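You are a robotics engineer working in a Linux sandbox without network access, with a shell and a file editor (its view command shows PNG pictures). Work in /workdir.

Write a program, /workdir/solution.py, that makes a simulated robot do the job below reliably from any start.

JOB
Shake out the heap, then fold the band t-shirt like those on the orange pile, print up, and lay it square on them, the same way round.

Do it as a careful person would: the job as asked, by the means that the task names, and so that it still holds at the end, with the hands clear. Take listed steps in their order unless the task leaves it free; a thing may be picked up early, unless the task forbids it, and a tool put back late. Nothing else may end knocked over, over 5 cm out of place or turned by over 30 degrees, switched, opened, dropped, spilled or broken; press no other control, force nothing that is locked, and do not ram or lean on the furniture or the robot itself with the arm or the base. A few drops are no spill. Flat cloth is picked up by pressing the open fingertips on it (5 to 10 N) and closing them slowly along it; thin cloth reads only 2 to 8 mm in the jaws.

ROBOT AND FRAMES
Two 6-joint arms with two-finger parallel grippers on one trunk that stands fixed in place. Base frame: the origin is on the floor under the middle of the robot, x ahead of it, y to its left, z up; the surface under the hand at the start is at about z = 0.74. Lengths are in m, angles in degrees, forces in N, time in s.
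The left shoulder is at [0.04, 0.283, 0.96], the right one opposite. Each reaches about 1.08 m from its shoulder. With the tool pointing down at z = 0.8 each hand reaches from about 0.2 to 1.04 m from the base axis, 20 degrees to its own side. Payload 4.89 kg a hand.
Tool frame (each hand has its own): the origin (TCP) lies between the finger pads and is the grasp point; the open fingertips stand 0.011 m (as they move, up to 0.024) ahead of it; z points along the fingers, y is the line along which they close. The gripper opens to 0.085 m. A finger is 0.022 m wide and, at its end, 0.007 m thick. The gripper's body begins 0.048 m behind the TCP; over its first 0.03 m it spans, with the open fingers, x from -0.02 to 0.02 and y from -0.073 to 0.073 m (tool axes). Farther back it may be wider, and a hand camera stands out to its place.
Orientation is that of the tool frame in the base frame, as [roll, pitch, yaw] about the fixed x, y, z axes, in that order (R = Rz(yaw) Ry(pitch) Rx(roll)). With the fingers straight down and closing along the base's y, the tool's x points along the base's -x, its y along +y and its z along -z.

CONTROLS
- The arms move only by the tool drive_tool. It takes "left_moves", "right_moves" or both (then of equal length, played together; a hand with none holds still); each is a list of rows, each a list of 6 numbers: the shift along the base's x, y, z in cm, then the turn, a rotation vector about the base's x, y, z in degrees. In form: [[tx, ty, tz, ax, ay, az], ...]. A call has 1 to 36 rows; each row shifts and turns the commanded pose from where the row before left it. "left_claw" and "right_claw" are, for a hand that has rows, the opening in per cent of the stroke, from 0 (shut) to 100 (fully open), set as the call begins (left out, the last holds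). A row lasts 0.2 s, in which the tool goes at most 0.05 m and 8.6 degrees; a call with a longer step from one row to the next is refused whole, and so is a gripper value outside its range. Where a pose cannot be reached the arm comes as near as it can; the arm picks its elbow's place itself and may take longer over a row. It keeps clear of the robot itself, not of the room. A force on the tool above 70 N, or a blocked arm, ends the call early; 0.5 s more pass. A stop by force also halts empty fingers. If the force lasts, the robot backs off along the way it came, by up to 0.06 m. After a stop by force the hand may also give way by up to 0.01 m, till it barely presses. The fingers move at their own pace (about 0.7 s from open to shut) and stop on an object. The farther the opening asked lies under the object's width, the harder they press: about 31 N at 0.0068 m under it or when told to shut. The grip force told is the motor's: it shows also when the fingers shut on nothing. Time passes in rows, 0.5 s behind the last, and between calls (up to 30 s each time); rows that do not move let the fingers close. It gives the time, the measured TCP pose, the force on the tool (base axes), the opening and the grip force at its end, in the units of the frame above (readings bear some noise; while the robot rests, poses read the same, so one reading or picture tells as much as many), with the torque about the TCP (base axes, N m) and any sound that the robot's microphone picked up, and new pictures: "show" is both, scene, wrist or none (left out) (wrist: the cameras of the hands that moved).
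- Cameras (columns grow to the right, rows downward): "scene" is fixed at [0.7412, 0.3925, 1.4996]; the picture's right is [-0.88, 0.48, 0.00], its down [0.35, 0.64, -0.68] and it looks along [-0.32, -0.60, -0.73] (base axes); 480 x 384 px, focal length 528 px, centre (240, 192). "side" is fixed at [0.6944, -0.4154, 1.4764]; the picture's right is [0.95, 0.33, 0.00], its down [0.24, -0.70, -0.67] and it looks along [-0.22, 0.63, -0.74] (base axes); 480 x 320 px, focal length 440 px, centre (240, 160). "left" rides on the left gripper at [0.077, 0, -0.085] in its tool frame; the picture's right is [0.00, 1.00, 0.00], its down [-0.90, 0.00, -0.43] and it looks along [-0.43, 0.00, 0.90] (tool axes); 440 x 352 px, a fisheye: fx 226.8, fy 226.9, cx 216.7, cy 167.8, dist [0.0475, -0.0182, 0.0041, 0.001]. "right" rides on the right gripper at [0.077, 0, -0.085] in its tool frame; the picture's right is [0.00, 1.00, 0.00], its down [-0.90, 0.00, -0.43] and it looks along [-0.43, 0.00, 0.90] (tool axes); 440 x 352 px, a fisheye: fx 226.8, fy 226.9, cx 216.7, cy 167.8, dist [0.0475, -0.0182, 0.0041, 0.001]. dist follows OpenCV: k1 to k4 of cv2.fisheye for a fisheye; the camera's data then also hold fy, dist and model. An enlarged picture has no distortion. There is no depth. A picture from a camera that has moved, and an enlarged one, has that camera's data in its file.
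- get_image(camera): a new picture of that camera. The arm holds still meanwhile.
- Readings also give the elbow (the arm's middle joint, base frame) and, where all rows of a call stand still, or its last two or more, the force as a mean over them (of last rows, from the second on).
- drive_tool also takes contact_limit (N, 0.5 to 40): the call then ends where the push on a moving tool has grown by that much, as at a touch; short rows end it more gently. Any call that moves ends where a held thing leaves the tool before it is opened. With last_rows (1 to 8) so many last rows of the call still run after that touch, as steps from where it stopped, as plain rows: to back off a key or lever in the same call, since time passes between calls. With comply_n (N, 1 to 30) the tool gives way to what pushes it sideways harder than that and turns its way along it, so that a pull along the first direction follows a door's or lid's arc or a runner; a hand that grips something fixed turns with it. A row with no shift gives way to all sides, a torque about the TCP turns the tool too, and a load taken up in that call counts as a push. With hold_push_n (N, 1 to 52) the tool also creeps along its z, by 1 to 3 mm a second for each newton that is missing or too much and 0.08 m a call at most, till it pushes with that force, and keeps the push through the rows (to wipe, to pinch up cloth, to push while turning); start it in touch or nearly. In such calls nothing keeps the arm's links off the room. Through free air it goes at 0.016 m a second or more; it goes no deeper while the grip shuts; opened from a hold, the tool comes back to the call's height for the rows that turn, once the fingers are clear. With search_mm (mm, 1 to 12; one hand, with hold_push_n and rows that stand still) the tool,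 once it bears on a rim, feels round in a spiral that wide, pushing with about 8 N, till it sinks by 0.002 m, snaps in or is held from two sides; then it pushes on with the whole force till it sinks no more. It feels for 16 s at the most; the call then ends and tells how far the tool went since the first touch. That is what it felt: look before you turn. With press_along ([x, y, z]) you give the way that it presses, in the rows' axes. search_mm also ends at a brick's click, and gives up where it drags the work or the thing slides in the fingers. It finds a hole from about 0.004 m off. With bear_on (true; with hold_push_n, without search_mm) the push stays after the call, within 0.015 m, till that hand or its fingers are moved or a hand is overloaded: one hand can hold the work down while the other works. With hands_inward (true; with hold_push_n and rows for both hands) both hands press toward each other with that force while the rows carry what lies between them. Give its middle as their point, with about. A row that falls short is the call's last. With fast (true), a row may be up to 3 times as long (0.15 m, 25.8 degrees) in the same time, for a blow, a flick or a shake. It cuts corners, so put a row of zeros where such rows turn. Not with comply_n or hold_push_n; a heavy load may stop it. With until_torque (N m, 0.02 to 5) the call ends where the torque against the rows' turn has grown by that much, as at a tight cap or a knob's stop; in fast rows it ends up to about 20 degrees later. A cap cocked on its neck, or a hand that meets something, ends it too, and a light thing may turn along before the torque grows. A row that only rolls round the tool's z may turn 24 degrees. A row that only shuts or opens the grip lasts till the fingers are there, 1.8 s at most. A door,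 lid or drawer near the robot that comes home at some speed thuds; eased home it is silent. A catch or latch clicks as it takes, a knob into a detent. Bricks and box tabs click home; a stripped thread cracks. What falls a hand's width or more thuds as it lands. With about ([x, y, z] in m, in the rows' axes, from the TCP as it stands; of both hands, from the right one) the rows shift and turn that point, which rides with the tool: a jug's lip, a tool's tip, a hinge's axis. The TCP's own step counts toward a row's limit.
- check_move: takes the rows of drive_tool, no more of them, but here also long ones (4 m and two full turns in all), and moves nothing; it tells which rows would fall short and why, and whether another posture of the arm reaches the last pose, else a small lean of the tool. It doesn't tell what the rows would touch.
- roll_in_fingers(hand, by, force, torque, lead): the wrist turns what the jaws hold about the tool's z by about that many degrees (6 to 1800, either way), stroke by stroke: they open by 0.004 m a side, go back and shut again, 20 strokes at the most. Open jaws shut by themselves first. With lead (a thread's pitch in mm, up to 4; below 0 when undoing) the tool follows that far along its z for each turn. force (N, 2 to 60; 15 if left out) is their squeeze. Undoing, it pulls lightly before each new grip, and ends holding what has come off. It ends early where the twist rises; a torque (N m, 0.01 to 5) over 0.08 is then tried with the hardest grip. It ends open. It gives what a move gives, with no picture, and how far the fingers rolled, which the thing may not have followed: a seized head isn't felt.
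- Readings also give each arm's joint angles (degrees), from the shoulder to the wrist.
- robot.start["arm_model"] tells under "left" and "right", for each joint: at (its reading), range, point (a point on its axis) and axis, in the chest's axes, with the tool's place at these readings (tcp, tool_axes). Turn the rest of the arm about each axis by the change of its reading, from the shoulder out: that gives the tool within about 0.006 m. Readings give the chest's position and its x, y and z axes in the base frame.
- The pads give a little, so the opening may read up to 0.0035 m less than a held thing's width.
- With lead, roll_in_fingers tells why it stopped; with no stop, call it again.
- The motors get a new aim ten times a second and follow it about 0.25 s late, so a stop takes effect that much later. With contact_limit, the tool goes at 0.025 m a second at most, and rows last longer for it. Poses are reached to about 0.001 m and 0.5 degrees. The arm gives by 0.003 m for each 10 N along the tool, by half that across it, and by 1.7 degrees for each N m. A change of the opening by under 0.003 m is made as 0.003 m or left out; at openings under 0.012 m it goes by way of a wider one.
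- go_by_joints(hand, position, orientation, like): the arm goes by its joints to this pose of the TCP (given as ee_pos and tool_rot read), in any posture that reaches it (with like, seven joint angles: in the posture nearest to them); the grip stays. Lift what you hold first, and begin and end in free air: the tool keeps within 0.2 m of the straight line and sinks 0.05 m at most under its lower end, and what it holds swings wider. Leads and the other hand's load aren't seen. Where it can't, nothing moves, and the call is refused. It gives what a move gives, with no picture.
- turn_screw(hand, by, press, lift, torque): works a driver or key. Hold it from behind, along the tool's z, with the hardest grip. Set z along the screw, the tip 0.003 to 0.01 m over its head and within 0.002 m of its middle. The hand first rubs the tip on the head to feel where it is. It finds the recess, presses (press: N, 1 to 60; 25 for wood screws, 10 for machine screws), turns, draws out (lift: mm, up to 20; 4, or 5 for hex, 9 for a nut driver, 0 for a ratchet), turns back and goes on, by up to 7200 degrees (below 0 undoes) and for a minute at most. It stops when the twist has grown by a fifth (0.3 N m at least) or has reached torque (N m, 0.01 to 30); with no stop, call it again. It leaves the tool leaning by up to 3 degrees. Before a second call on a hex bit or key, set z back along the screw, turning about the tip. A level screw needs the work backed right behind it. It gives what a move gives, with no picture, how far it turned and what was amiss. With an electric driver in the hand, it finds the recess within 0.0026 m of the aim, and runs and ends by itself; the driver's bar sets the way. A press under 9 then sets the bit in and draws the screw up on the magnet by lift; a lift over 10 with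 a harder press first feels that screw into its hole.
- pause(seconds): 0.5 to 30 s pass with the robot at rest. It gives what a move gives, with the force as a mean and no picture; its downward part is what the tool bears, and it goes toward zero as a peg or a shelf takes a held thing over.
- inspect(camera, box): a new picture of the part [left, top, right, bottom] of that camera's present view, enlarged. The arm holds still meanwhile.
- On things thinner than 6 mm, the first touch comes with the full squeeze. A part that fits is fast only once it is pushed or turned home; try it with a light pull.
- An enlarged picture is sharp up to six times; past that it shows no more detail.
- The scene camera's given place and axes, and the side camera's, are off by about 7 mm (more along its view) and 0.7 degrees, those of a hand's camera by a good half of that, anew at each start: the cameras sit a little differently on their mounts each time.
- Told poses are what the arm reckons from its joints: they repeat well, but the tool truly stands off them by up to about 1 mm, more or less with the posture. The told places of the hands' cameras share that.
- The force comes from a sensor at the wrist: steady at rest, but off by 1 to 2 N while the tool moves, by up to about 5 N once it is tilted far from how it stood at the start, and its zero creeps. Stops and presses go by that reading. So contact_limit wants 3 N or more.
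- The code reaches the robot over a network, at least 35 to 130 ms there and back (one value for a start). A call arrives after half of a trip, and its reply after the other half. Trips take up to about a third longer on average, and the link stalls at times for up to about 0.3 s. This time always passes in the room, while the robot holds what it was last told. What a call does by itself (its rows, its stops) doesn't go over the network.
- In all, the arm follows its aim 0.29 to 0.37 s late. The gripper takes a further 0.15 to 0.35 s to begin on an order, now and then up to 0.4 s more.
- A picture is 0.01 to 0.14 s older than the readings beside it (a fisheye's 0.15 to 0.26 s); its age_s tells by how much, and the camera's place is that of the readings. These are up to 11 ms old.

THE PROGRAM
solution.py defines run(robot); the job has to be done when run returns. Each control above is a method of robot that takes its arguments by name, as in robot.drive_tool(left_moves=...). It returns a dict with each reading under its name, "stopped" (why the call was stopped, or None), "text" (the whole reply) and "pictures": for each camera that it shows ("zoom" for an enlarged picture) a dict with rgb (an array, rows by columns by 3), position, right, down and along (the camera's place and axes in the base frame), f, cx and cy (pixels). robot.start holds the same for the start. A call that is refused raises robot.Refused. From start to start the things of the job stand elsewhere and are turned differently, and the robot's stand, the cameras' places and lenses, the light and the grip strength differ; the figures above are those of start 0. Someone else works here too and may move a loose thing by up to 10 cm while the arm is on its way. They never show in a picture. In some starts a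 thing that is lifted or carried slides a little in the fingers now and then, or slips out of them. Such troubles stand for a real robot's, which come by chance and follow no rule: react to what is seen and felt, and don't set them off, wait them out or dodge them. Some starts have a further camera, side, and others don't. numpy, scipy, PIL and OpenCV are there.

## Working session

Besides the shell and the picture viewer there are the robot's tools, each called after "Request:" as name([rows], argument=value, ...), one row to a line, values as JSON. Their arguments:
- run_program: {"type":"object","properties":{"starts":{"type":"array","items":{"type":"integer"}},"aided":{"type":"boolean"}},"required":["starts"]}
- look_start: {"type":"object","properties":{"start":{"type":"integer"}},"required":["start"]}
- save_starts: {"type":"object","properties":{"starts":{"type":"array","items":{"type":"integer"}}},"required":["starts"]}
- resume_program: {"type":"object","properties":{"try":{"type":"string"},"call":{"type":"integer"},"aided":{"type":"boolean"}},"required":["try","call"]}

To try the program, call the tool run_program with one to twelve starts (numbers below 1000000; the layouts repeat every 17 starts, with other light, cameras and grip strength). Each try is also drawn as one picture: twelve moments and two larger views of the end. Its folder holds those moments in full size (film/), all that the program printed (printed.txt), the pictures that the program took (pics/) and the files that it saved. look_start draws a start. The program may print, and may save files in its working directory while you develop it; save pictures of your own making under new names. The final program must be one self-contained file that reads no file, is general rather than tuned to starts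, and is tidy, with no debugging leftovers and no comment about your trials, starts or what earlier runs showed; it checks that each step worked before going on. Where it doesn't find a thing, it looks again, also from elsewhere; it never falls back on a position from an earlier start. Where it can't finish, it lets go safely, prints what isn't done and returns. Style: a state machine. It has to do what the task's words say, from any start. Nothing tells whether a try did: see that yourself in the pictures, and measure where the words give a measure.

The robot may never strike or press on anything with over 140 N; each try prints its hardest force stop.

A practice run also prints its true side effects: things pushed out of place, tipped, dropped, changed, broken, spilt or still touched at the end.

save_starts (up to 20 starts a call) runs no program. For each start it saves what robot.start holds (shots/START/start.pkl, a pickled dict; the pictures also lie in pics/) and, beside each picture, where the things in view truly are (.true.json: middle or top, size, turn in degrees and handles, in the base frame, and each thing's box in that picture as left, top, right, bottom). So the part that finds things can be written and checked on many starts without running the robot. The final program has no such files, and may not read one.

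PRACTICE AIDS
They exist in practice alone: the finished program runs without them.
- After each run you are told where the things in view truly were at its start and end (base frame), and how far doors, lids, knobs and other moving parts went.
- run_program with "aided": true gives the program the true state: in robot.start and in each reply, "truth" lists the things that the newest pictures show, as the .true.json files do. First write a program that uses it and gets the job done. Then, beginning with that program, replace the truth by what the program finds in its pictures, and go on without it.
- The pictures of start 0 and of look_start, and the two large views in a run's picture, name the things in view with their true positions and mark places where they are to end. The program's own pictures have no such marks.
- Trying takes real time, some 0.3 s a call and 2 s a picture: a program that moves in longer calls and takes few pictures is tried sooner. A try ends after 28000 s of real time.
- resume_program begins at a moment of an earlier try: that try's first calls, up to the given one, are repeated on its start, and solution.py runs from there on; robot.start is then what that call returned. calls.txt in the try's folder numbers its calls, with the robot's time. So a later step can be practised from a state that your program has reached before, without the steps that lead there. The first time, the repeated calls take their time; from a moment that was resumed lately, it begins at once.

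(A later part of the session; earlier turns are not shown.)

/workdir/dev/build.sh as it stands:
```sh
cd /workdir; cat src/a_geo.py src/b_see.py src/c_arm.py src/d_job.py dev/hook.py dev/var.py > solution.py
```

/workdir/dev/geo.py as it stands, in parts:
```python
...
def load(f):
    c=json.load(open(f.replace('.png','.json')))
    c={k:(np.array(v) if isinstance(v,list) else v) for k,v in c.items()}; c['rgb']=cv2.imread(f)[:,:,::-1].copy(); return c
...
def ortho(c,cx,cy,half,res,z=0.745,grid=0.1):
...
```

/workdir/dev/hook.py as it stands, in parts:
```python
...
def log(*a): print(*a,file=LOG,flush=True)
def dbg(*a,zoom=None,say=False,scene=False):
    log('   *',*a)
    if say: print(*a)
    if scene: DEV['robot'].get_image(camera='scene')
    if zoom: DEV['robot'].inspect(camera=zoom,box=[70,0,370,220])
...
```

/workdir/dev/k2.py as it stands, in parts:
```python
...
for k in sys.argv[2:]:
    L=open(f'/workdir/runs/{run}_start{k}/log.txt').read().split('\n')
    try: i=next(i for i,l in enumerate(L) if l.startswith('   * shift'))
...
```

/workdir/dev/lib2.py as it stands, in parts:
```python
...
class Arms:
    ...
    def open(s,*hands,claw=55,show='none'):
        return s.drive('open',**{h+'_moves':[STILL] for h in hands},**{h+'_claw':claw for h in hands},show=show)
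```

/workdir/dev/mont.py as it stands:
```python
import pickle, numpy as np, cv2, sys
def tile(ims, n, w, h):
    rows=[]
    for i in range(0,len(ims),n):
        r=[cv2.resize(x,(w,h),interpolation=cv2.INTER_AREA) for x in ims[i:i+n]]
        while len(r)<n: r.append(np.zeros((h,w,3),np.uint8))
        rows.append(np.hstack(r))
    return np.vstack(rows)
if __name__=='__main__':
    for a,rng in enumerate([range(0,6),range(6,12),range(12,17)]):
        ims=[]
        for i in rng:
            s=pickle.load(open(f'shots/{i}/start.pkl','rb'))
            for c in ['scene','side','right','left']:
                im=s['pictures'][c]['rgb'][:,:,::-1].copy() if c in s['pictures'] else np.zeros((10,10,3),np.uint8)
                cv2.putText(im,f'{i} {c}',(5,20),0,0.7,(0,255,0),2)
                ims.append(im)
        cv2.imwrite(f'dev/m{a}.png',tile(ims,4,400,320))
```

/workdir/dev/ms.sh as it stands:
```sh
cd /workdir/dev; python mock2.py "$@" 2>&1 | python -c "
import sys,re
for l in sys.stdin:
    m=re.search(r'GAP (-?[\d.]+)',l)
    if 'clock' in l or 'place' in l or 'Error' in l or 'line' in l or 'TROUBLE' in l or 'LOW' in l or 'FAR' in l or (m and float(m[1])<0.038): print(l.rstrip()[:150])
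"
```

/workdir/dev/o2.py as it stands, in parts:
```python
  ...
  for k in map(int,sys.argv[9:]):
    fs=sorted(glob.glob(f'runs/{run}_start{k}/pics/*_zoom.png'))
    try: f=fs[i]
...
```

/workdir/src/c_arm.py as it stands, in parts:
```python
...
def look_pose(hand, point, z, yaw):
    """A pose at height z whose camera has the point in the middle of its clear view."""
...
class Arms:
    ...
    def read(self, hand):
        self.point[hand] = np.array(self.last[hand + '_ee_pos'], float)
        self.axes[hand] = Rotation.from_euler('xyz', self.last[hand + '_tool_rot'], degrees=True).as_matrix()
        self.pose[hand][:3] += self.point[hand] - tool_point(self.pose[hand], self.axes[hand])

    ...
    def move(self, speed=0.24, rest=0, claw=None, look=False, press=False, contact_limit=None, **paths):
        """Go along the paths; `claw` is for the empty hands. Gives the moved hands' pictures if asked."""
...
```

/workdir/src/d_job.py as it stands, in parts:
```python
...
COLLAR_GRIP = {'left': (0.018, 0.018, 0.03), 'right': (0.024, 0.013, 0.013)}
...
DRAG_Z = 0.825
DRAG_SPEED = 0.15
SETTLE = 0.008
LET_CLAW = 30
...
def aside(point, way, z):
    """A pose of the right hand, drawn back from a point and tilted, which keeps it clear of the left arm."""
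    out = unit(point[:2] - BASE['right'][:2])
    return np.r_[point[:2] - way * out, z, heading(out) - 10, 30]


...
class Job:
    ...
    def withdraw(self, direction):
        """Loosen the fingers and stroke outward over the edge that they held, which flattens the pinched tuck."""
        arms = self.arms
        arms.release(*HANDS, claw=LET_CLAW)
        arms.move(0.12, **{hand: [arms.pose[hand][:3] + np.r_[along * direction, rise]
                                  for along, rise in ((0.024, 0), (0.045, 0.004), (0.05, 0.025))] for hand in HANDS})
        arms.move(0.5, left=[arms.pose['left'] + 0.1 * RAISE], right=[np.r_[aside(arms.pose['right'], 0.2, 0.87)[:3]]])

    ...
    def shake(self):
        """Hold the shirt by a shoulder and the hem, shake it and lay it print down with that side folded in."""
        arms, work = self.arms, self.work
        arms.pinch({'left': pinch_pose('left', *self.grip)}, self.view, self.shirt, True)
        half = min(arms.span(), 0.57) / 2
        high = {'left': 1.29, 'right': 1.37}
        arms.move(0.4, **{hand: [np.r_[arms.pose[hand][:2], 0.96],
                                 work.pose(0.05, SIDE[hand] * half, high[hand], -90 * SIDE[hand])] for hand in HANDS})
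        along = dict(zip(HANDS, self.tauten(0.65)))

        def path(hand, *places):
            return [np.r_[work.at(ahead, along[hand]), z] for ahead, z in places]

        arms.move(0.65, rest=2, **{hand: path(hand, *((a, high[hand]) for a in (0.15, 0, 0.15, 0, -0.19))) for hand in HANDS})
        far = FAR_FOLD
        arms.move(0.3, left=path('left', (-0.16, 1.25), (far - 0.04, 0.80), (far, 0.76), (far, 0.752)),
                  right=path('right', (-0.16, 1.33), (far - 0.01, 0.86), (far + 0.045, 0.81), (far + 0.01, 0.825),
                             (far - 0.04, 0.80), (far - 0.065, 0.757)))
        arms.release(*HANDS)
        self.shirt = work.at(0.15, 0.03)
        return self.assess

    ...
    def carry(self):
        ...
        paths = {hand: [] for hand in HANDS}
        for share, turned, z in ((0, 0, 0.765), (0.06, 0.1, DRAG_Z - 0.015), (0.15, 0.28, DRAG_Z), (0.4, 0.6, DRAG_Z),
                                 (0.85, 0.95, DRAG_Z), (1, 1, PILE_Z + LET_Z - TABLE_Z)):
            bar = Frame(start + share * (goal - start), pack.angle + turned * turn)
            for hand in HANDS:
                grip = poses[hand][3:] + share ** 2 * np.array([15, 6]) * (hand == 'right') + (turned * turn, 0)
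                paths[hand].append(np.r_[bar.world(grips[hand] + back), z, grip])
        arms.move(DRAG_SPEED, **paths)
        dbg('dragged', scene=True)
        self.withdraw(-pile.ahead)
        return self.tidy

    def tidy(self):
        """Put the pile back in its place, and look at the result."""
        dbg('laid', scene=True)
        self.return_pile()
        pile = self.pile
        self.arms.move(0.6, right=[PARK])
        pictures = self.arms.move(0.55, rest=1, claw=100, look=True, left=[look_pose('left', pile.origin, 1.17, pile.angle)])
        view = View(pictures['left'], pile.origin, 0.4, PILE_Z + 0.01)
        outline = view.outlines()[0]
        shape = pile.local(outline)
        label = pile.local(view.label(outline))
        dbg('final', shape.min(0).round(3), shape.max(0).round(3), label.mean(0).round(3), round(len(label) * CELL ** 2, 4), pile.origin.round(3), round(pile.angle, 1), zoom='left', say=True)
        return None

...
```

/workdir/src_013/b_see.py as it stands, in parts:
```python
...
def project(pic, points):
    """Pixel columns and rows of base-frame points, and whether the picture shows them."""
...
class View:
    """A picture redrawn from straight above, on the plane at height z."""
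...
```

```bash
cd /workdir; cat dev/geo.py | head -30; cat > dev/c1.py <<'EOF'
import sys,json,cv2,numpy as np
from PIL import Image
g={}; exec(open('/workdir/src/a_geo.py').read()+open('/workdir/src/b_see.py').read(),g); globals().update({k:v for k,v in g.items() if not k.startswith('__')})
def pic(f):
    d=json.load(open(f[:-4]+'.json')); d['rgb']=np.array(Image.open(f).convert('RGB')); return d
if __name__=='__main__':
    ims=[]
    for f in sys.argv[4:]:
        p=pic(f); v=View(p,(float(sys.argv[1]),float(sys.argv[2])),float(sys.argv[3]))
        col,row,_=project(p,np.dstack([v.grid,np.full(v.grid.shape[:2],0.745)]))
        rgb=cv2.remap(p['rgb'],np.float32(col),np.float32(row),1)[...,::-1]
        gr=lambda a:cv2.cvtColor(np.uint8(np.clip(a,0,255)),cv2.COLOR_GRAY2BGR)
        ims.append(np.hstack([rgb,gr(v.red*120+60),gr(v.green*240+60),gr(v.orange*255)]))
        o=v.orange>0; print(f,'red',np.percentile(v.red[o],[1,10,50,90]).round(2),'green',np.percentile(v.green[o],[1,10,50,90]).round(2),'rest',np.median(v.red[~o&v.shown]).round(2),np.median(v.green[~o&v.shown]).round(2))
    cv2.imwrite('/tmp/c.png',np.vstack(ims))
EOF
python dev/c1.py 0.64 0.1 0.45 runs/013_start7/pics/057_right.png runs/013_start7/pics/043_right.png  runs/013_start7/pics/034_right.png
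```

```text
import json,cv2,numpy as np
def load(f):
    c=json.load(open(f.replace('.png','.json')))
    c={k:(np.array(v) if isinstance(v,list) else v) for k,v in c.items()}; c['rgb']=cv2.imread(f)[:,:,::-1].copy(); return c
def project(c,P):
    d=P-c['position']; x=d@c['right']; y=d@c['down']; z=d@c['along']
    if c.get('model')=='fisheye':
        r=np.hypot(x,y)+1e-9; t=np.arctan2(r,z); k=c['dist']
        td=t*(1+k[0]*t**2+k[1]*t**4+k[2]*t**6+k[3]*t**8)
        return c['cx']+c['f']*td*x/r, c['cy']+c['fy']*td*y/r, t<1.3
    return c['cx']+c['f']*x/z, c['cy']+c['f']*y/z, z>0
def ortho(c,cx,cy,half,res,z=0.745,grid=0.1):
    X,Y=np.meshgrid(np.arange(cx+half,cx-half,-res),np.arange(cy+half,cy-half,-res),indexing='ij')
    u,v,ok=project(c,np.dstack([X,Y,np.full_like(X,z)]))
    im=cv2.remap(c['rgb'],u.astype('f'),v.astype('f'),cv2.INTER_CUBIC); im[~ok]=0
    im=im[:,:,::-1].copy()
    if grid:
        for g in np.arange(-1.5,1.5,grid):
            for h in np.arange(-1.5,1.5,grid):
                cv2.circle(im,(int((cy+half-h)/res),int((cx+half-g)/res)),1,(0,255,0),-1)
            cv2.putText(im,f'{g:.1f}',(0,int((cx+half-g)/res)),0,0.35,(0,255,0)); cv2.putText(im,f'{g:.1f}',(int((cy+half-g)/res)-10,10),0,0.35,(0,255,0))
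    return im
runs/013_start7/pics/057_right.png red [0.65 0.77 1.   1.06] green [0.3  0.39 0.57 0.62] rest -0.07 -0.08
runs/013_start7/pics/043_right.png red [0.67 0.97 1.06 1.12] green [0.32 0.54 0.61 0.64] rest -0.07 -0.08
runs/013_start7/pics/034_right.png red [0.7  0.99 1.06 1.11] green [0.34 0.56 0.61 0.64] rest -0.06 -0.07
```

View /tmp/c.png

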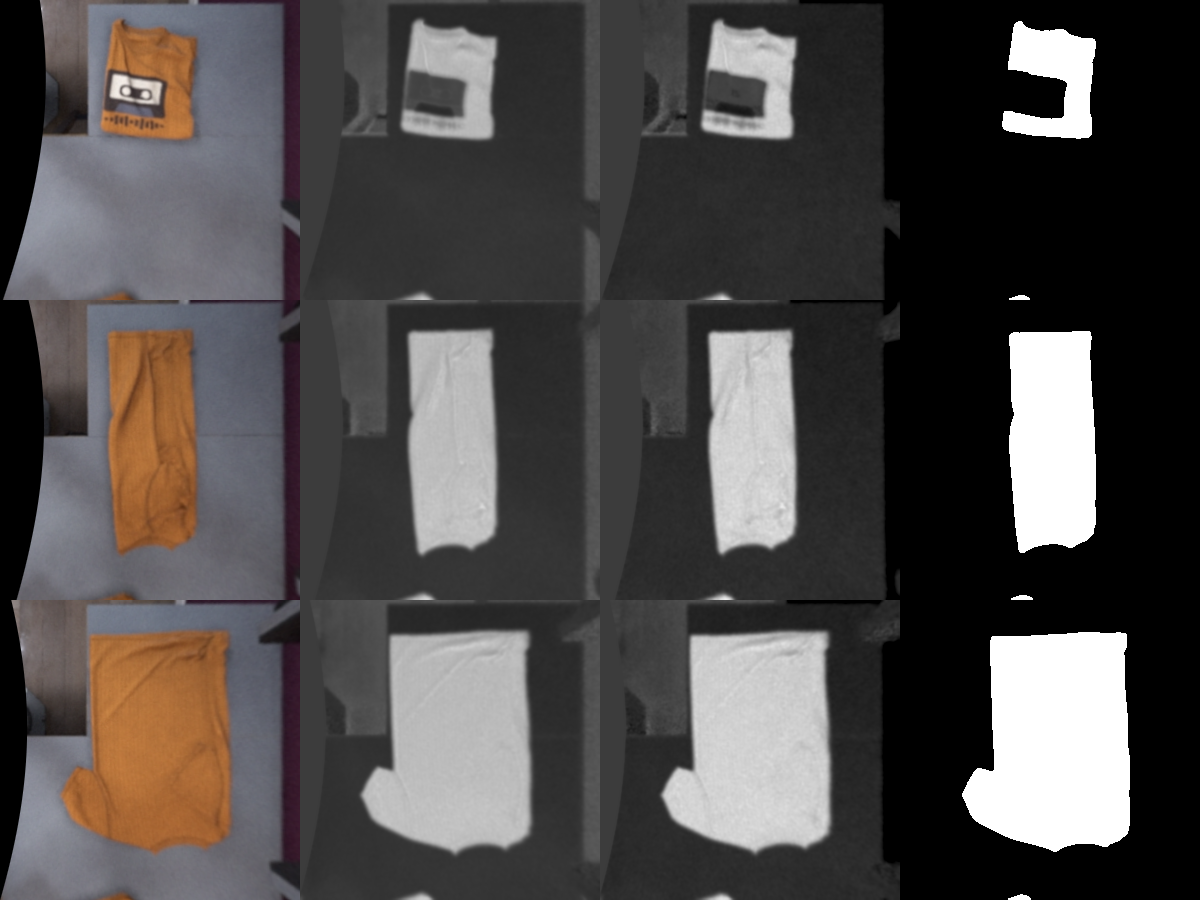

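```bash
cd /workdir; python - <<'EOF'
s=open('src/d_job.py').read()
s=s.replace("(far - 0.065, 0.757)","(far - 0.08, 0.757)").replace("(far - 0.04, 0.80), (far - 0.08","(far - 0.05, 0.80), (far - 0.08")
s=s.replace("SETTLE = 0.008","SETTLE = 0.012")
s=s.replace('''        dbg('dragged', scene=True)
        self.withdraw(-pile.ahead)
        return self.tidy
''','''        self.withdraw(-pile.ahead)
        return self.check

    def check(self):
        pile = self.pile
        self.arms.move(0.5, rest=1, claw=100, look=True, left=[look_pose('left', pile.origin, 1.17, pile.angle + 90)],
                       right=[aside(pile.origin, 0.42, 0.9)])
        dbg('laid', pile.origin.round(3), round(pile.angle, 1), zoom='left')
        return self.tidy
''').replace("        dbg('laid', scene=True)\n","")
open('src/d_job.py','w').write(s)
EOF
cat > dev/var.py <<'EOF'
def V(z,sp,l,r): return dict(DRAG_Z=z,DRAG_SPEED=sp,COLLAR_GRIP={'left':l,'right':r})
A=((0.018,0.018,0.03),(0.024,0.013,0.013)); B=((0.026,0.024,0.03),(0.024,0.014,0.006))
VAR={0:V(.81,.15,*A),2:V(.825,.15,*B),3:V(.85,.15,*A),4:V(.81,.24,*B),5:V(.825,.24,*A),6:V(.85,.24,*B),
7:V(.825,.15,*A),8:V(.81,.15,*B),9:V(.85,.15,*B),10:V(.825,.24,*B),12:V(.81,.24,*A),15:V(.825,.15,*A)}
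EOF
sh dev/build.sh; sh dev/ms.sh 0 5 12 | grep -v place
```

```text
0 clock 145.2 cpu 1.7
    [53] fetch_pile/move_pile/swing_pi ... ff 0 GAP 0.037 (0, 4)
5 clock 127.2 cpu 1.6
12 clock 145.3 cpu 1.6
    [53] fetch_pile/move_pile/swing_pi ... ff 0 GAP 0.028 (0, 4)
```

Request:
run_program(starts=[0,2,3,4,5,6,7,8,9,10,12,15], aided=true)

```text
start 0: the program ran to its end; ended at 176 s after 78 calls; force stops 0; side effects: tee pile was pushed out of place; picture: runs/016_start0/film.png
truly, at the start (base frame, m): band t-shirt middle [0.707, -0.049, 0.784], its own corners (two of the hem, then the upper outer ends) [[0.708, 0.045, 0.744], [0.725, -0.061, 0.742], [0.587, 0.043, 0.752], [0.773, 0.013, 0.741]], the middle of its top edge [0.665, -0.156, 0.744], 12% lying open
truly, at the end (base frame, m): band t-shirt middle [0.491, 0.575, 0.79], its own corners (two of the hem, then the upper outer ends) [[0.649, 0.559, 0.792], [0.579, 0.49, 0.788], [0.51, 0.586, 0.785], [0.527, 0.52, 0.8]], the middle of its top edge [0.655, 0.478, 0.78], 30% lying open; folded band t-shirt middle [0.498, 0.591, 0.769], turned -110.0 degrees
final [-0.157 -0.156] [0.235 0.168] [ 0.011 -0.003] 0.0088 [0.473 0.591] -17.8

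start 2: the program ran to its end; ended at 174 s after 78 calls; force stops 0; side effects: none; picture: runs/016_start2/film.png
truly, at the start (base frame, m): band t-shirt middle [0.713, -0.058, 0.784], its own corners (two of the hem, then the upper outer ends) [[0.668, 0.024, 0.744], [0.735, -0.06, 0.742], [0.563, -0.037, 0.752], [0.74, 0.029, 0.741]], the middle of its top edge [0.729, -0.172, 0.744], 12% lying open
truly, at the end (base frame, m): band t-shirt middle [0.459, 0.509, 0.793], its own corners (two of the hem, then the upper outer ends) [[0.602, 0.524, 0.784], [0.605, 0.476, 0.789], [0.483, 0.543, 0.784], [0.482, 0.477, 0.8]], the middle of its top edge [0.625, 0.495, 0.785], 25% lying open; folded band t-shirt middle [0.466, 0.513, 0.769], turned -87.0 degrees; folded band t-shirt middle [0.487, 0.514, 0.749], turned -90.0 degrees
final [-0.184 -0.149] [0.169 0.133] [-0.035 -0.022] 0.0095 [0.468 0.512] 0.7

start 3: the program ran to its end; ended at 118 s after 45 calls; force stops 0; side effects: none; picture: runs/016_start3/film.png
truly, at the start (base frame, m): band t-shirt middle [0.765, -0.018, 0.784], its own corners (two of the hem, then the upper outer ends) [[0.722, 0.067, 0.744], [0.787, -0.02, 0.742], [0.616, 0.009, 0.752], [0.795, 0.068, 0.741]], the middle of its top edge [0.777, -0.132, 0.744], 12% lying open; folded band t-shirt middle [0.548, 0.495, 0.769], turned -77.0 degrees
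truly, at the end (base frame, m): band t-shirt middle [0.816, -0.039, 0.747], its own corners (two of the hem, then the upper outer ends) [[0.87, -0.404, 0.742], [0.721, -0.352, 0.742], [0.511, 0.155, 0.748], [0.814, 0.07, 0.758]], the middle of its top edge [0.871, 0.255, 0.742], 65% lying open; folded band t-shirt middle [0.548, 0.495, 0.769], turned -77.0 degrees; folded band t-shirt middle [0.56, 0.507, 0.749], turned -80.0 degrees

start 4: the program ran to its end; ended at 180 s after 78 calls; force stops 0; side effects: none; picture: runs/016_start4/film.png
truly, at the start (base frame, m): band t-shirt middle [0.692, -0.106, 0.784], its own corners (two of the hem, then the upper outer ends) [[0.708, -0.013, 0.744], [0.708, -0.121, 0.742], [0.587, 0.003, 0.752], [0.767, -0.055, 0.741]], the middle of its top edge [0.634, -0.206, 0.744], 12% lying open
truly, at the end (base frame, m): band t-shirt middle [0.477, 0.555, 0.79], its own corners (two of the hem, then the upper outer ends) [[0.615, 0.591, 0.785], [0.632, 0.488, 0.789], [0.516, 0.585, 0.784], [0.52, 0.529, 0.789]], the middle of its top edge [0.656, 0.556, 0.781], 29% lying open; folded band t-shirt middle [0.477, 0.554, 0.769], turned -88.0 degrees; folded band t-shirt middle [0.488, 0.556, 0.749], turned -89.0 degrees
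final [-0.153 -0.157] [0.219 0.165] [0.017 0.01 ] 0.0087 [0.443 0.54 ] 10.1

start 5: the program ran to its end; ended at 161 s after 68 calls; force stops 0; side effects: none; picture: runs/016_start5/film.png
truly, at the start (base frame, m): band t-shirt middle [0.719, -0.175, 0.784], its own corners (two of the hem, then the upper outer ends) [[0.701, -0.082, 0.744], [0.739, -0.183, 0.742], [0.583, -0.107, 0.752], [0.771, -0.1, 0.741]], the middle of its top edge [0.698, -0.288, 0.744], 12% lying open; folded band t-shirt middle [0.49, 0.363, 0.769], turned -98.0 degrees; folded band t-shirt middle [0.506, 0.363, 0.749], turned -101.0 degrees
truly, at the end (base frame, m): band t-shirt middle [0.479, 0.354, 0.79], its own corners (two of the hem, then the upper outer ends) [[0.628, 0.37, 0.786], [0.614, 0.291, 0.792], [0.525, 0.387, 0.785], [0.496, 0.307, 0.794]], the middle of its top edge [0.648, 0.297, 0.781], 29% lying open; folded band t-shirt middle [0.492, 0.366, 0.769], turned -98.0 degrees; folded band t-shirt middle [0.506, 0.358, 0.749], turned -99.0 degrees
final [-0.172 -0.164] [0.185 0.136] [-0.023 -0.03 ] 0.0095 [0.483 0.367] -8.9

start 6: the program ran to its end; ended at 185 s after 78 calls; force stops 0; side effects: none; picture: runs/016_start6/film.png
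truly, at the start (base frame, m): band t-shirt middle [0.741, -0.156, 0.784], its own corners (two of the hem, then the upper outer ends) [[0.745, -0.061, 0.744], [0.758, -0.169, 0.742], [0.624, -0.059, 0.752], [0.809, -0.096, 0.741]], the middle of its top edge [0.694, -0.261, 0.744], 12% lying open
truly, at the end (base frame, m): band t-shirt middle [0.57, 0.551, 0.792], its own corners (two of the hem, then the upper outer ends) [[0.714, 0.608, 0.785], [0.755, 0.459, 0.791], [0.599, 0.584, 0.784], [0.591, 0.53, 0.793]], the middle of its top edge [0.743, 0.56, 0.787], 27% lying open; folded band t-shirt middle [0.573, 0.549, 0.769], turned -80.0 degrees; folded band t-shirt middle [0.586, 0.556, 0.749], turned -82.0 degrees
final [-0.181 -0.159] [0.182 0.141] [-0.027 -0.008] 0.0095 [0.574 0.55 ] 7.0

start 7: the program ran to its end; ended at 193 s after 78 calls; force stops 0; side effects: none; picture: runs/016_start7/film.png
truly, at the start (base frame, m): band t-shirt middle [0.706, 0.147, 0.784], its own corners (two of the hem, then the upper outer ends) [[0.686, 0.239, 0.744], [0.727, 0.139, 0.742], [0.568, 0.21, 0.752], [0.757, 0.223, 0.741]], the middle of its top edge [0.689, 0.033, 0.744], 12% lying open
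truly, at the end (base frame, m): band t-shirt middle [0.456, 0.702, 0.792], its own corners (two of the hem, then the upper outer ends) [[0.627, 0.685, 0.791], [0.577, 0.613, 0.792], [0.483, 0.709, 0.784], [0.45, 0.67, 0.789]], the middle of its top edge [0.613, 0.656, 0.789], 26% lying open; folded band t-shirt middle [0.471, 0.697, 0.769], turned -103.0 degrees; folded band t-shirt middle [0.487, 0.693, 0.749], turned -105.0 degrees
final [-0.172 -0.145] [0.172 0.146] [-0.04  -0.003] 0.0093 [0.463 0.698] -15.2

start 8: the program ran to its end; ended at 199 s after 84 calls; force stops 0; side effects: none; picture: runs/016_start8/film.png
truly, at the start (base frame, m): band t-shirt middle [0.696, 0.008, 0.784], its own corners (two of the hem, then the upper outer ends) [[0.677, 0.1, 0.744], [0.716, -0.001, 0.742], [0.559, 0.073, 0.752], [0.747, 0.083, 0.741]], the middle of its top edge [0.676, -0.106, 0.744], 12% lying open; folded band t-shirt middle [0.501, 0.667, 0.769], turned -94.0 degrees
truly, at the end (base frame, m): band t-shirt middle [0.504, 0.674, 0.791], its own corners (two of the hem, then the upper outer ends) [[0.65, 0.688, 0.787], [0.645, 0.622, 0.788], [0.529, 0.667, 0.785], [0.544, 0.648, 0.794]], the middle of its top edge [0.674, 0.638, 0.781], 28% lying open; folded band t-shirt middle [0.515, 0.667, 0.769], turned -93.0 degrees; folded band t-shirt middle [0.53, 0.662, 0.749], turned -95.0 degrees
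final [-0.161 -0.149] [0.194 0.151] [-0.015  0.004] 0.0092 [0.494 0.67 ] -4.6

start 9: the program ran to its end; ended at 145 s after 62 calls; force stops 0; side effects: tee pile was pushed out of place; picture: runs/016_start9/film.png
truly, at the start (base frame, m): band t-shirt middle [0.705, -0.084, 0.784], its own corners (two of the hem, then the upper outer ends) [[0.687, 0.008, 0.744], [0.725, -0.093, 0.742], [0.569, -0.017, 0.752], [0.758, -0.01, 0.741]], the middle of its top edge [0.684, -0.197, 0.744], 12% lying open
truly, at the end (base frame, m): band t-shirt middle [0.662, -0.17, 0.754], its own corners (two of the hem, then the upper outer ends) [[0.671, -0.302, 0.742], [0.6, -0.298, 0.749], [0.677, -0.22, 0.745], [0.641, -0.182, 0.754]], the middle of its top edge [0.645, -0.352, 0.742], 29% lying open; folded band t-shirt middle [0.691, 0.221, 0.769], turned 176.0 degrees; folded band t-shirt middle [0.685, 0.208, 0.749], turned 176.0 degrees
TROUBLE fetch_pile a move ended early
TROUBLE recover a move ended early
TROUBLE recover a move ended early

start 10: the program ran to its end; ended at 202 s after 78 calls; force stops 0; side effects: none; picture: runs/016_start10/film.png
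truly, at the start (base frame, m): band t-shirt middle [0.727, 0.054, 0.784], its own corners (two of the hem, then the upper outer ends) [[0.718, 0.147, 0.744], [0.747, 0.043, 0.742], [0.598, 0.132, 0.752], [0.786, 0.123, 0.741]], the middle of its top edge [0.697, -0.057, 0.744], 12% lying open; folded band t-shirt middle [0.531, 0.651, 0.769], turned -74.0 degrees; folded band t-shirt middle [0.543, 0.66, 0.749], turned -76.0 degrees
truly, at the end (base frame, m): band t-shirt middle [0.507, 0.652, 0.791], its own corners (two of the hem, then the upper outer ends) [[0.646, 0.746, 0.785], [0.679, 0.625, 0.792], [0.521, 0.694, 0.785], [0.505, 0.614, 0.794]], the middle of its top edge [0.68, 0.684, 0.787], 27% lying open; folded band t-shirt middle [0.51, 0.649, 0.769], turned -72.0 degrees; folded band t-shirt middle [0.529, 0.652, 0.749], turned -74.0 degrees
final [-0.193 -0.142] [0.166 0.147] [-0.052 -0.006] 0.0089 [0.522 0.649] 15.4

start 12: the program ran to its end; ended at 192 s after 81 calls; force stops 0; side effects: none; picture: runs/016_start12/film.png
truly, at the start (base frame, m): band t-shirt middle [0.727, 0.117, 0.784], its own corners (two of the hem, then the upper outer ends) [[0.735, 0.211, 0.744], [0.744, 0.103, 0.742], [0.614, 0.219, 0.752], [0.798, 0.174, 0.741]], the middle of its top edge [0.676, 0.014, 0.744], 12% lying open; folded band t-shirt middle [0.457, 0.669, 0.769], turned -94.0 degrees; folded band t-shirt middle [0.473, 0.668, 0.749], turned -96.0 degrees
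truly, at the end (base frame, m): band t-shirt middle [0.446, 0.677, 0.791], its own corners (two of the hem, then the upper outer ends) [[0.602, 0.722, 0.787], [0.598, 0.593, 0.792], [0.459, 0.686, 0.788], [0.441, 0.651, 0.789]], the middle of its top edge [0.621, 0.668, 0.781], 27% lying open; folded band t-shirt middle [0.46, 0.675, 0.769], turned -90.0 degrees; folded band t-shirt middle [0.48, 0.67, 0.749], turned -93.0 degrees
final [-0.172 -0.15 ] [0.189 0.148] [-0.022 -0.002] 0.0088 [0.451 0.674] -3.3

start 15: the program ran to its end; ended at 165 s after 74 calls; force stops 0; side effects: tee pile was pushed out of place; picture: runs/016_start15/film.png
truly, at the start (base frame, m): band t-shirt middle [0.693, -0.076, 0.784], its own corners (two of the hem, then the upper outer ends) [[0.648, 0.007, 0.744], [0.715, -0.078, 0.742], [0.543, -0.054, 0.752], [0.721, 0.011, 0.741]], the middle of its top edge [0.709, -0.19, 0.744], 12% lying open
truly, at the end (base frame, m): band t-shirt middle [0.685, 0.25, 0.791], its own corners (two of the hem, then the upper outer ends) [[0.688, 0.086, 0.789], [0.622, 0.111, 0.788], [0.688, 0.207, 0.785], [0.665, 0.256, 0.793]], the middle of its top edge [0.648, 0.082, 0.784], 28% lying open; folded band t-shirt middle [0.687, 0.24, 0.769], turned 171.0 degrees; folded band t-shirt middle [0.681, 0.227, 0.749], turned 169.0 degrees
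TROUBLE tidy a move ended early
TROUBLE recover a move ended early
TROUBLE assess a move ended early
```

```bash
cd /workdir; cat > dev/z.py <<'EOF'
import sys,cv2,numpy as np,glob,re
from geo import *
from mont import tile
# z.py out ncols run tag half res starts... : zoom picture taken after the dbg line with this tag, centred on the orange thing nearest the picture's middle
out=sys.argv[1]; n=int(sys.argv[2]); run=sys.argv[3]; tags=sys.argv[4].split(','); half,res=map(float,sys.argv[5:7]); ims=[]
for tag in tags:
  for k in map(int,sys.argv[7:]):
    L=open(f'runs/{run}_start{k}/log.txt').read().split('\n'); fs=sorted(glob.glob(f'runs/{run}_start{k}/pics/*_zoom.png')); j=-1; f=None
    for i,l in enumerate(L):
        if 'inspect' in l and l.startswith('['):
            j+=1
            if re.search(tag,L[i-1]): f=fs[j]
    if f is None: continue
    c=load(f); z=0.79 if tag in('laid','final') else 0.755; p=c['position']+c['along']*(z-c['position'][2])/c['along'][2]
    im=ortho(c,p[0],p[1],half,res,z,0); o=np.uint8((im[...,2]>1.8*im[...,0].astype(float)+10)&(im[...,1]>1.2*im[...,0].astype(float)))
    cs=cv2.findContours(o,0,1)[0]
    if cs:
        x,y,w,h=cv2.boundingRect(max(cs,key=cv2.contourArea)); p[0]+=half-(y+h/2)*res; p[1]+=half-(x+w/2)*res
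    im=ortho(c,p[0],p[1],half,res,z)
    cv2.putText(im,f'{k} {tag}',(30,24),0,0.5,(0,255,255),1); ims.append(im)
cv2.imwrite(out,tile(ims,n,ims[0].shape[1],ims[0].shape[0]))
EOF
python dev/z.py /tmp/a.png 5 016 laid 0.23 0.0014 0 2 4 5 6 7 8 10 12 15; python dev/z.py /tmp/b.png 5 016 final 0.23 0.0014 0 2 4 5 6 7 8 10 12 15; for k in 9 15; do grep -E 'STOP|place' runs/016_start$k/log.txt | cut -c1-520 | head -3; done
```

```text
[13] take_tail/tauten n3 clk 32.2 (+3.4) real 51 STOP stopped in row 2 (left hand): the force on the tool changed by as much as was asked; the commanded pose now lies on the  | l [0.551, 0.3911, 1.3027] F[0.4, -3.4, -0.4] op 0.0068 ff 17.4 J[-12.2, 2.3, 0.0, 63.6, 65.6, 90.4, -102.1] | r [0.5519, -0.329, 1.3017] F[-0.1, 2.6, -0.8] op 0.0048 ff 20.6 J[-5.0, 3.3, 0.0, 62.7, 65.8, 90.2, -95.1] 
[24] shake/tauten n2 clk 58.5 (+3.1) real 37 STOP stopped in row 2 (left hand): the force on the tool changed by as much as was asked; the commanded pose now lies on the  | l [0.4995, 0.2252, 1.3124] F[0.7, -3.0, -0.2] op 0.0033 ff 20.8 J[7.8, 1.0, 0.0, 63.4, 64.6, 90.2, -82.3] | r [0.4984, -0.4059, 1.394] F[0.3, 2.7, -1.3] op 0.0048 ff 20.8 J[-15.9, 2.2, 0.0, 47.9, 50.2, 90.0, -105.7] 
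   * pile [0.46  0.572] 17.2 0.348 0.277 shift [ 0.   -0.12] 0.12 place [0.691 0.223] -94.8
[13] take_tail/tauten n3 clk 32.0 (+3.6) real 42 STOP stopped in row 2 (left hand): the force on the tool changed by as much as was asked; the commanded pose now lies on the  | l [0.5514, 0.4122, 1.3035] F[-0.1, -2.4, -1.0] op 0.0056 ff 14.1 J[-15.1, 2.1, 0.0, 63.6, 65.5, 89.6, -105.7] | r [0.5447, -0.345, 1.3028] F[0.3, 2.6, -0.9] op 0.0036 ff 21.0 J[-7.4, 1.6, 0.0, 64.4, 66.2, 89.4, -96.8] 
[21] shake/tauten n2 clk 52.3 (+3.3) real 33 STOP stopped in row 2 (right hand): the force on the tool changed by as much as was asked; the commanded pose now lies on the | l [0.5002, 0.2301, 1.3122] F[-0.2, -3.3, 0.0] op 0.0036 ff 21.0 J[7.1, 0.9, 0.0, 63.5, 64.4, 90.0, -83.5] | r [0.4957, -0.4028, 1.3921] F[0.4, 3.4, -1.6] op 0.0036 ff 20.2 J[-15.7, 1.7, 0.0, 48.8, 50.4, 90.0, -105.1] 
   * pile [0.475 0.575] 18.0 0.352 0.279 shift [ 0.   -0.14] 0.14 place [0.688 0.246] -94.9
```

View /tmp/a.png

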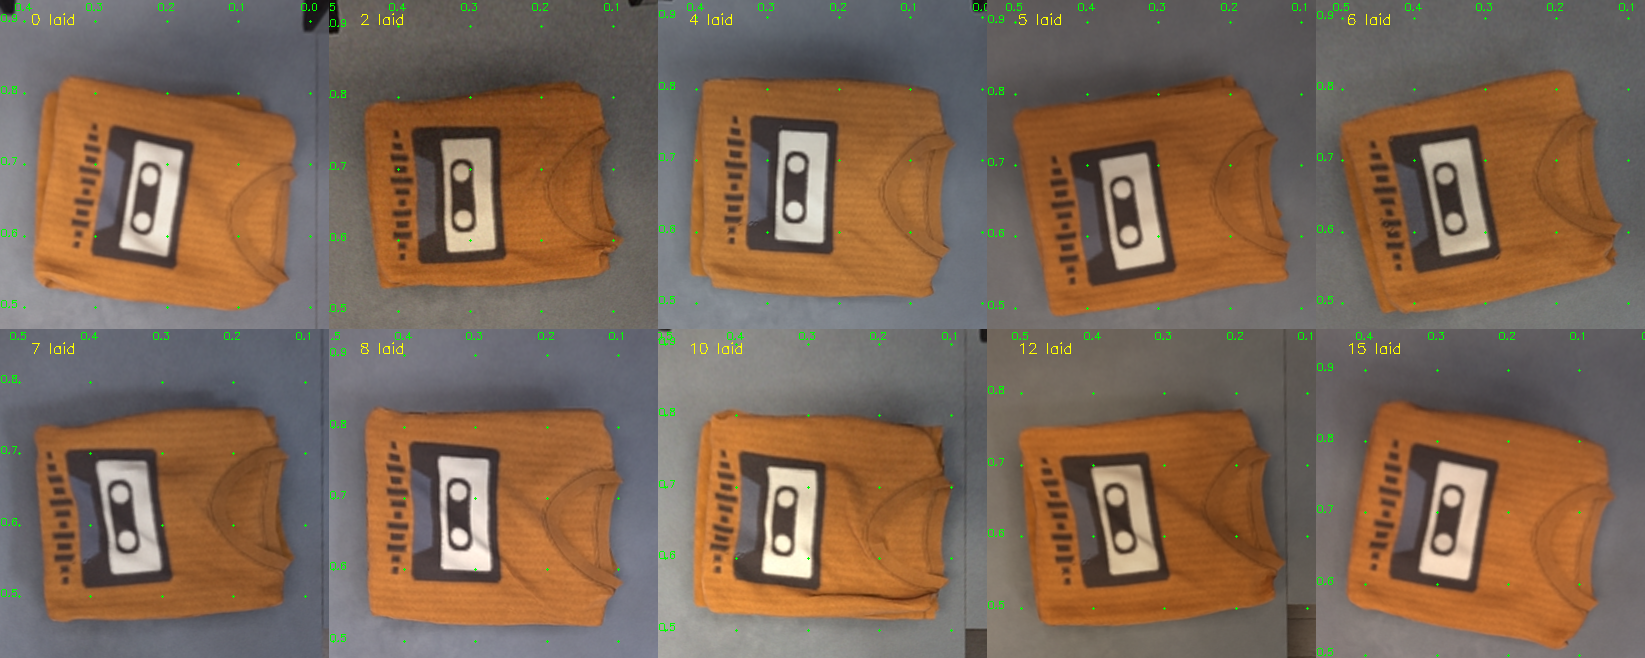

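View /tmp/b.png

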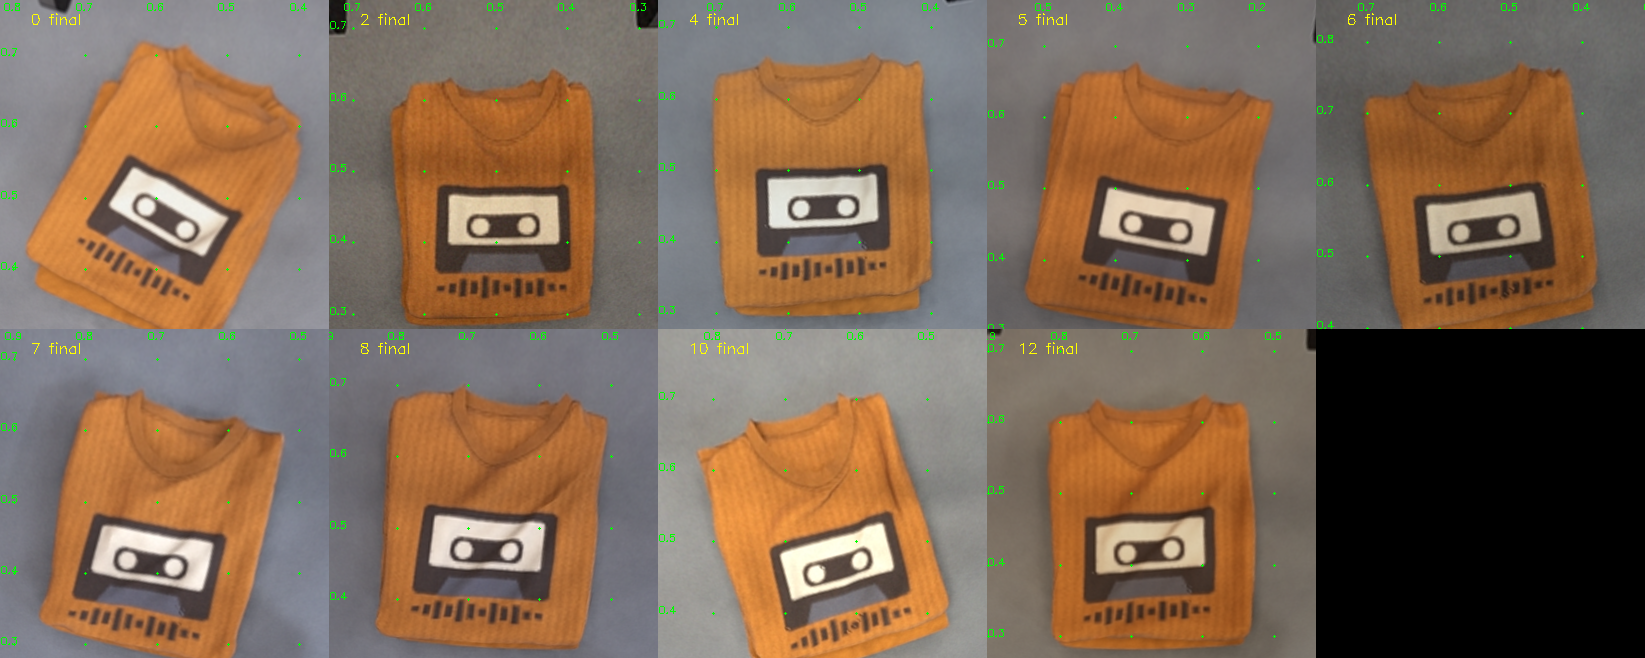

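```bash
cd /workdir; for k in 0 4 7; do grep -E '^      [TP] ' runs/016_start$k/log.txt | tail -3 | cut -c1-420; done; for k in 9 15; do grep -B3 -m1 TROUBLE runs/016_start$k/log.txt | grep -v '^      ' | cut -c1-420; done; grep -E '"name"|size' -A0 shots/3/pics/*.true.json 2>/dev/null | head -0; python - <<'EOF'
import json,glob
for k in (3,5,12,16):
    seen=set()
    for f in glob.glob(f'/workdir/shots/{k}/**/*.true.json',recursive=True):
        d=json.load(open(f)); d=d if isinstance(d,list) else d.get('things',d)
        for x in d:
            if 'folded' in x['name']: seen.add(str({a:b for a,b in x.items() if a!='box'}))
    print(k,*seen,sep='\n  ')
EOF
```

```text
      P {'name': 'folded band t-shirt', 'centre': [0.498, 0.591, 0.769], 'size': [0.286, 0.372, 0.02], 'yaw': -110.0, 'tilt': 0, 'foot_top_z': [0.76, 0.779]}
      T {'centre': [0.491, 0.575, 0.79], 'corners': [[0.298, 0.521, 0.797], [0.587, 0.382, 0.77], [0.7, 0.623, 0.791], [0.429, 0.776, 0.799]], 'top_z': 0.82, 'own_corners': [[0.649, 0.559, 0.792], [0.579, 0.49, 0.788], [0.51, 0.586, 0.785], [0.527, 0.52, 0.8]], 'lies_open': 0.3, 'neck': [0.655, 0.478, 0.78]}
      P {'name': 'folded band t-shirt', 'centre': [0.498, 0.591, 0.769], 'size': [0.286, 0.372, 0.02], 'yaw': -110.0, 'tilt': 0, 'foot_top_z': [0.76, 0.779]}
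      T {'centre': [0.477, 0.555, 0.79], 'corners': [[0.313, 0.686, 0.8], [0.346, 0.404, 0.8], [0.65, 0.418, 0.802], [0.638, 0.698, 0.788]], 'top_z': 0.817, 'own_corners': [[0.615, 0.591, 0.785], [0.632, 0.488, 0.789], [0.516, 0.585, 0.784], [0.52, 0.529, 0.789]], 'lies_open': 0.29, 'neck': [0.656, 0.556, 0.781]}
      P {'name': 'folded band t-shirt', 'centre': [0.477, 0.554, 0.769], 'size': [0.286, 0.372, 0.02], 'yaw': -88.0, 'tilt': 0, 'foot_top_z': [0.76, 0.779]}
      P {'name': 'folded band t-shirt', 'centre': [0.488, 0.556, 0.749], 'size': [0.286, 0.372, 0.02], 'yaw': -89.0, 'tilt': 0, 'foot_top_z': [0.736, 0.762]}
      T {'centre': [0.456, 0.702, 0.792], 'corners': [[0.282, 0.612, 0.801], [0.582, 0.539, 0.785], [0.652, 0.785, 0.791], [0.345, 0.863, 0.798]], 'top_z': 0.82, 'own_corners': [[0.627, 0.685, 0.791], [0.577, 0.613, 0.792], [0.483, 0.709, 0.784], [0.45, 0.67, 0.789]], 'lies_open': 0.26, 'neck': [0.613, 0.656, 0.789]}
      P {'name': 'folded band t-shirt', 'centre': [0.471, 0.697, 0.769], 'size': [0.286, 0.372, 0.02], 'yaw': -103.0, 'tilt': 0, 'foot_top_z': [0.76, 0.779]}
      P {'name': 'folded band t-shirt', 'centre': [0.487, 0.693, 0.749], 'size': [0.286, 0.372, 0.02], 'yaw': -105.0, 'tilt': 0, 'foot_top_z': [0.736, 0.762]}
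[54] fetch_pile/move_pile/swing_pile n18 clk 128.2 (+4.3) real 4 | l [0.4487, 0.6077, 0.7562] F[0.2, 0.0, -0.3] op 0.0847 ff 0.0 | r [0.5415, 0.3071, 0.7569] F[0.4, -0.8, -0.3] op 0.0851 ff 0.1 
[55] fetch_pile/move_pile/swing_pile/squeeze_and_carry n30 clk 134.9 (+6.7) real 15 | l [0.8426, 0.1937, 0.7561] F[0.2, 0.2, -0.2] op 0.0847 ff 0.0 | r [0.5388, 0.2496, 0.7571] F[-1.4, 1.3, 0.4] op 0.0851 ff 0.2 
[56] fetch_pile/move_pile/swing_pile n16 clk 137.4 (+2.5) real 3 | l [0.8805, 0.2055, 0.9167] F[0.2, 0.4, -0.5] op 0.0847 ff 0.1 | r [0.4851, 0.2121, 0.8017] F[0.6, 1.0, -0.9] op 0.0851 ff 0.0 right hand out of reach, approached as far as the arm can: row 9 (row 9: the arm would meet the other arm; short by 0.014 m and 8.0 degrees)
   * TROUBLE fetch_pile a move ended early
[67] tidy/return_pile/swing_pile n4 clk 154.8 (+2.5) real 2 | l [0.8778, 0.2067, 0.9182] F[-0.9, -0.1, 0.1] op 0.0848 ff 0.1 | r [0.3885, 0.0913, 0.905] F[0.6, 0.2, 1.2] op 0.0852 ff 0.1 
[68] tidy/return_pile/swing_pile n17 clk 157.9 (+3.1) real 3 | l [0.8778, 0.2068, 0.9173] F[-0.6, 0.1, -0.1] op 0.0848 ff 0.1 | r [0.4685, 0.2183, 0.8216] F[0.1, -0.2, 1.2] op 0.0852 ff 0.0 right hand out of reach, approached as far as the arm can: row 7 (row 7: the arm would meet the other arm; short by 0.013 m and 8.0 degrees)
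   * TROUBLE tidy a move ended early
3
  {'name': 'folded band t-shirt', 'centre': [0.548, 0.495, 0.769], 'size': [0.286, 0.372, 0.02], 'yaw': -77.0, 'tilt': 0, 'foot_top_z': [0.76, 0.779]}
5
  {'name': 'folded band t-shirt', 'centre': [0.506, 0.363, 0.749], 'size': [0.286, 0.372, 0.02], 'yaw': -101.0, 'tilt': 0, 'foot_top_z': [0.736, 0.762]}
  {'name': 'folded band t-shirt', 'centre': [0.49, 0.363, 0.769], 'size': [0.286, 0.372, 0.02], 'yaw': -98.0, 'tilt': 0, 'foot_top_z': [0.76, 0.779]}
12
  {'name': 'folded band t-shirt', 'centre': [0.457, 0.669, 0.769], 'size': [0.286, 0.372, 0.02], 'yaw': -94.0, 'tilt': 0, 'foot_top_z': [0.76, 0.779]}
  {'name': 'folded band t-shirt', 'centre': [0.473, 0.668, 0.749], 'size': [0.286, 0.372, 0.02], 'yaw': -96.0, 'tilt': 0, 'foot_top_z': [0.736, 0.762]}
16
  {'name': 'folded band t-shirt', 'centre': [0.674, 0.418, 0.769], 'size': [0.286, 0.372, 0.02], 'yaw': -78.0, 'tilt': 0, 'foot_top_z': [0.76, 0.779]}
```

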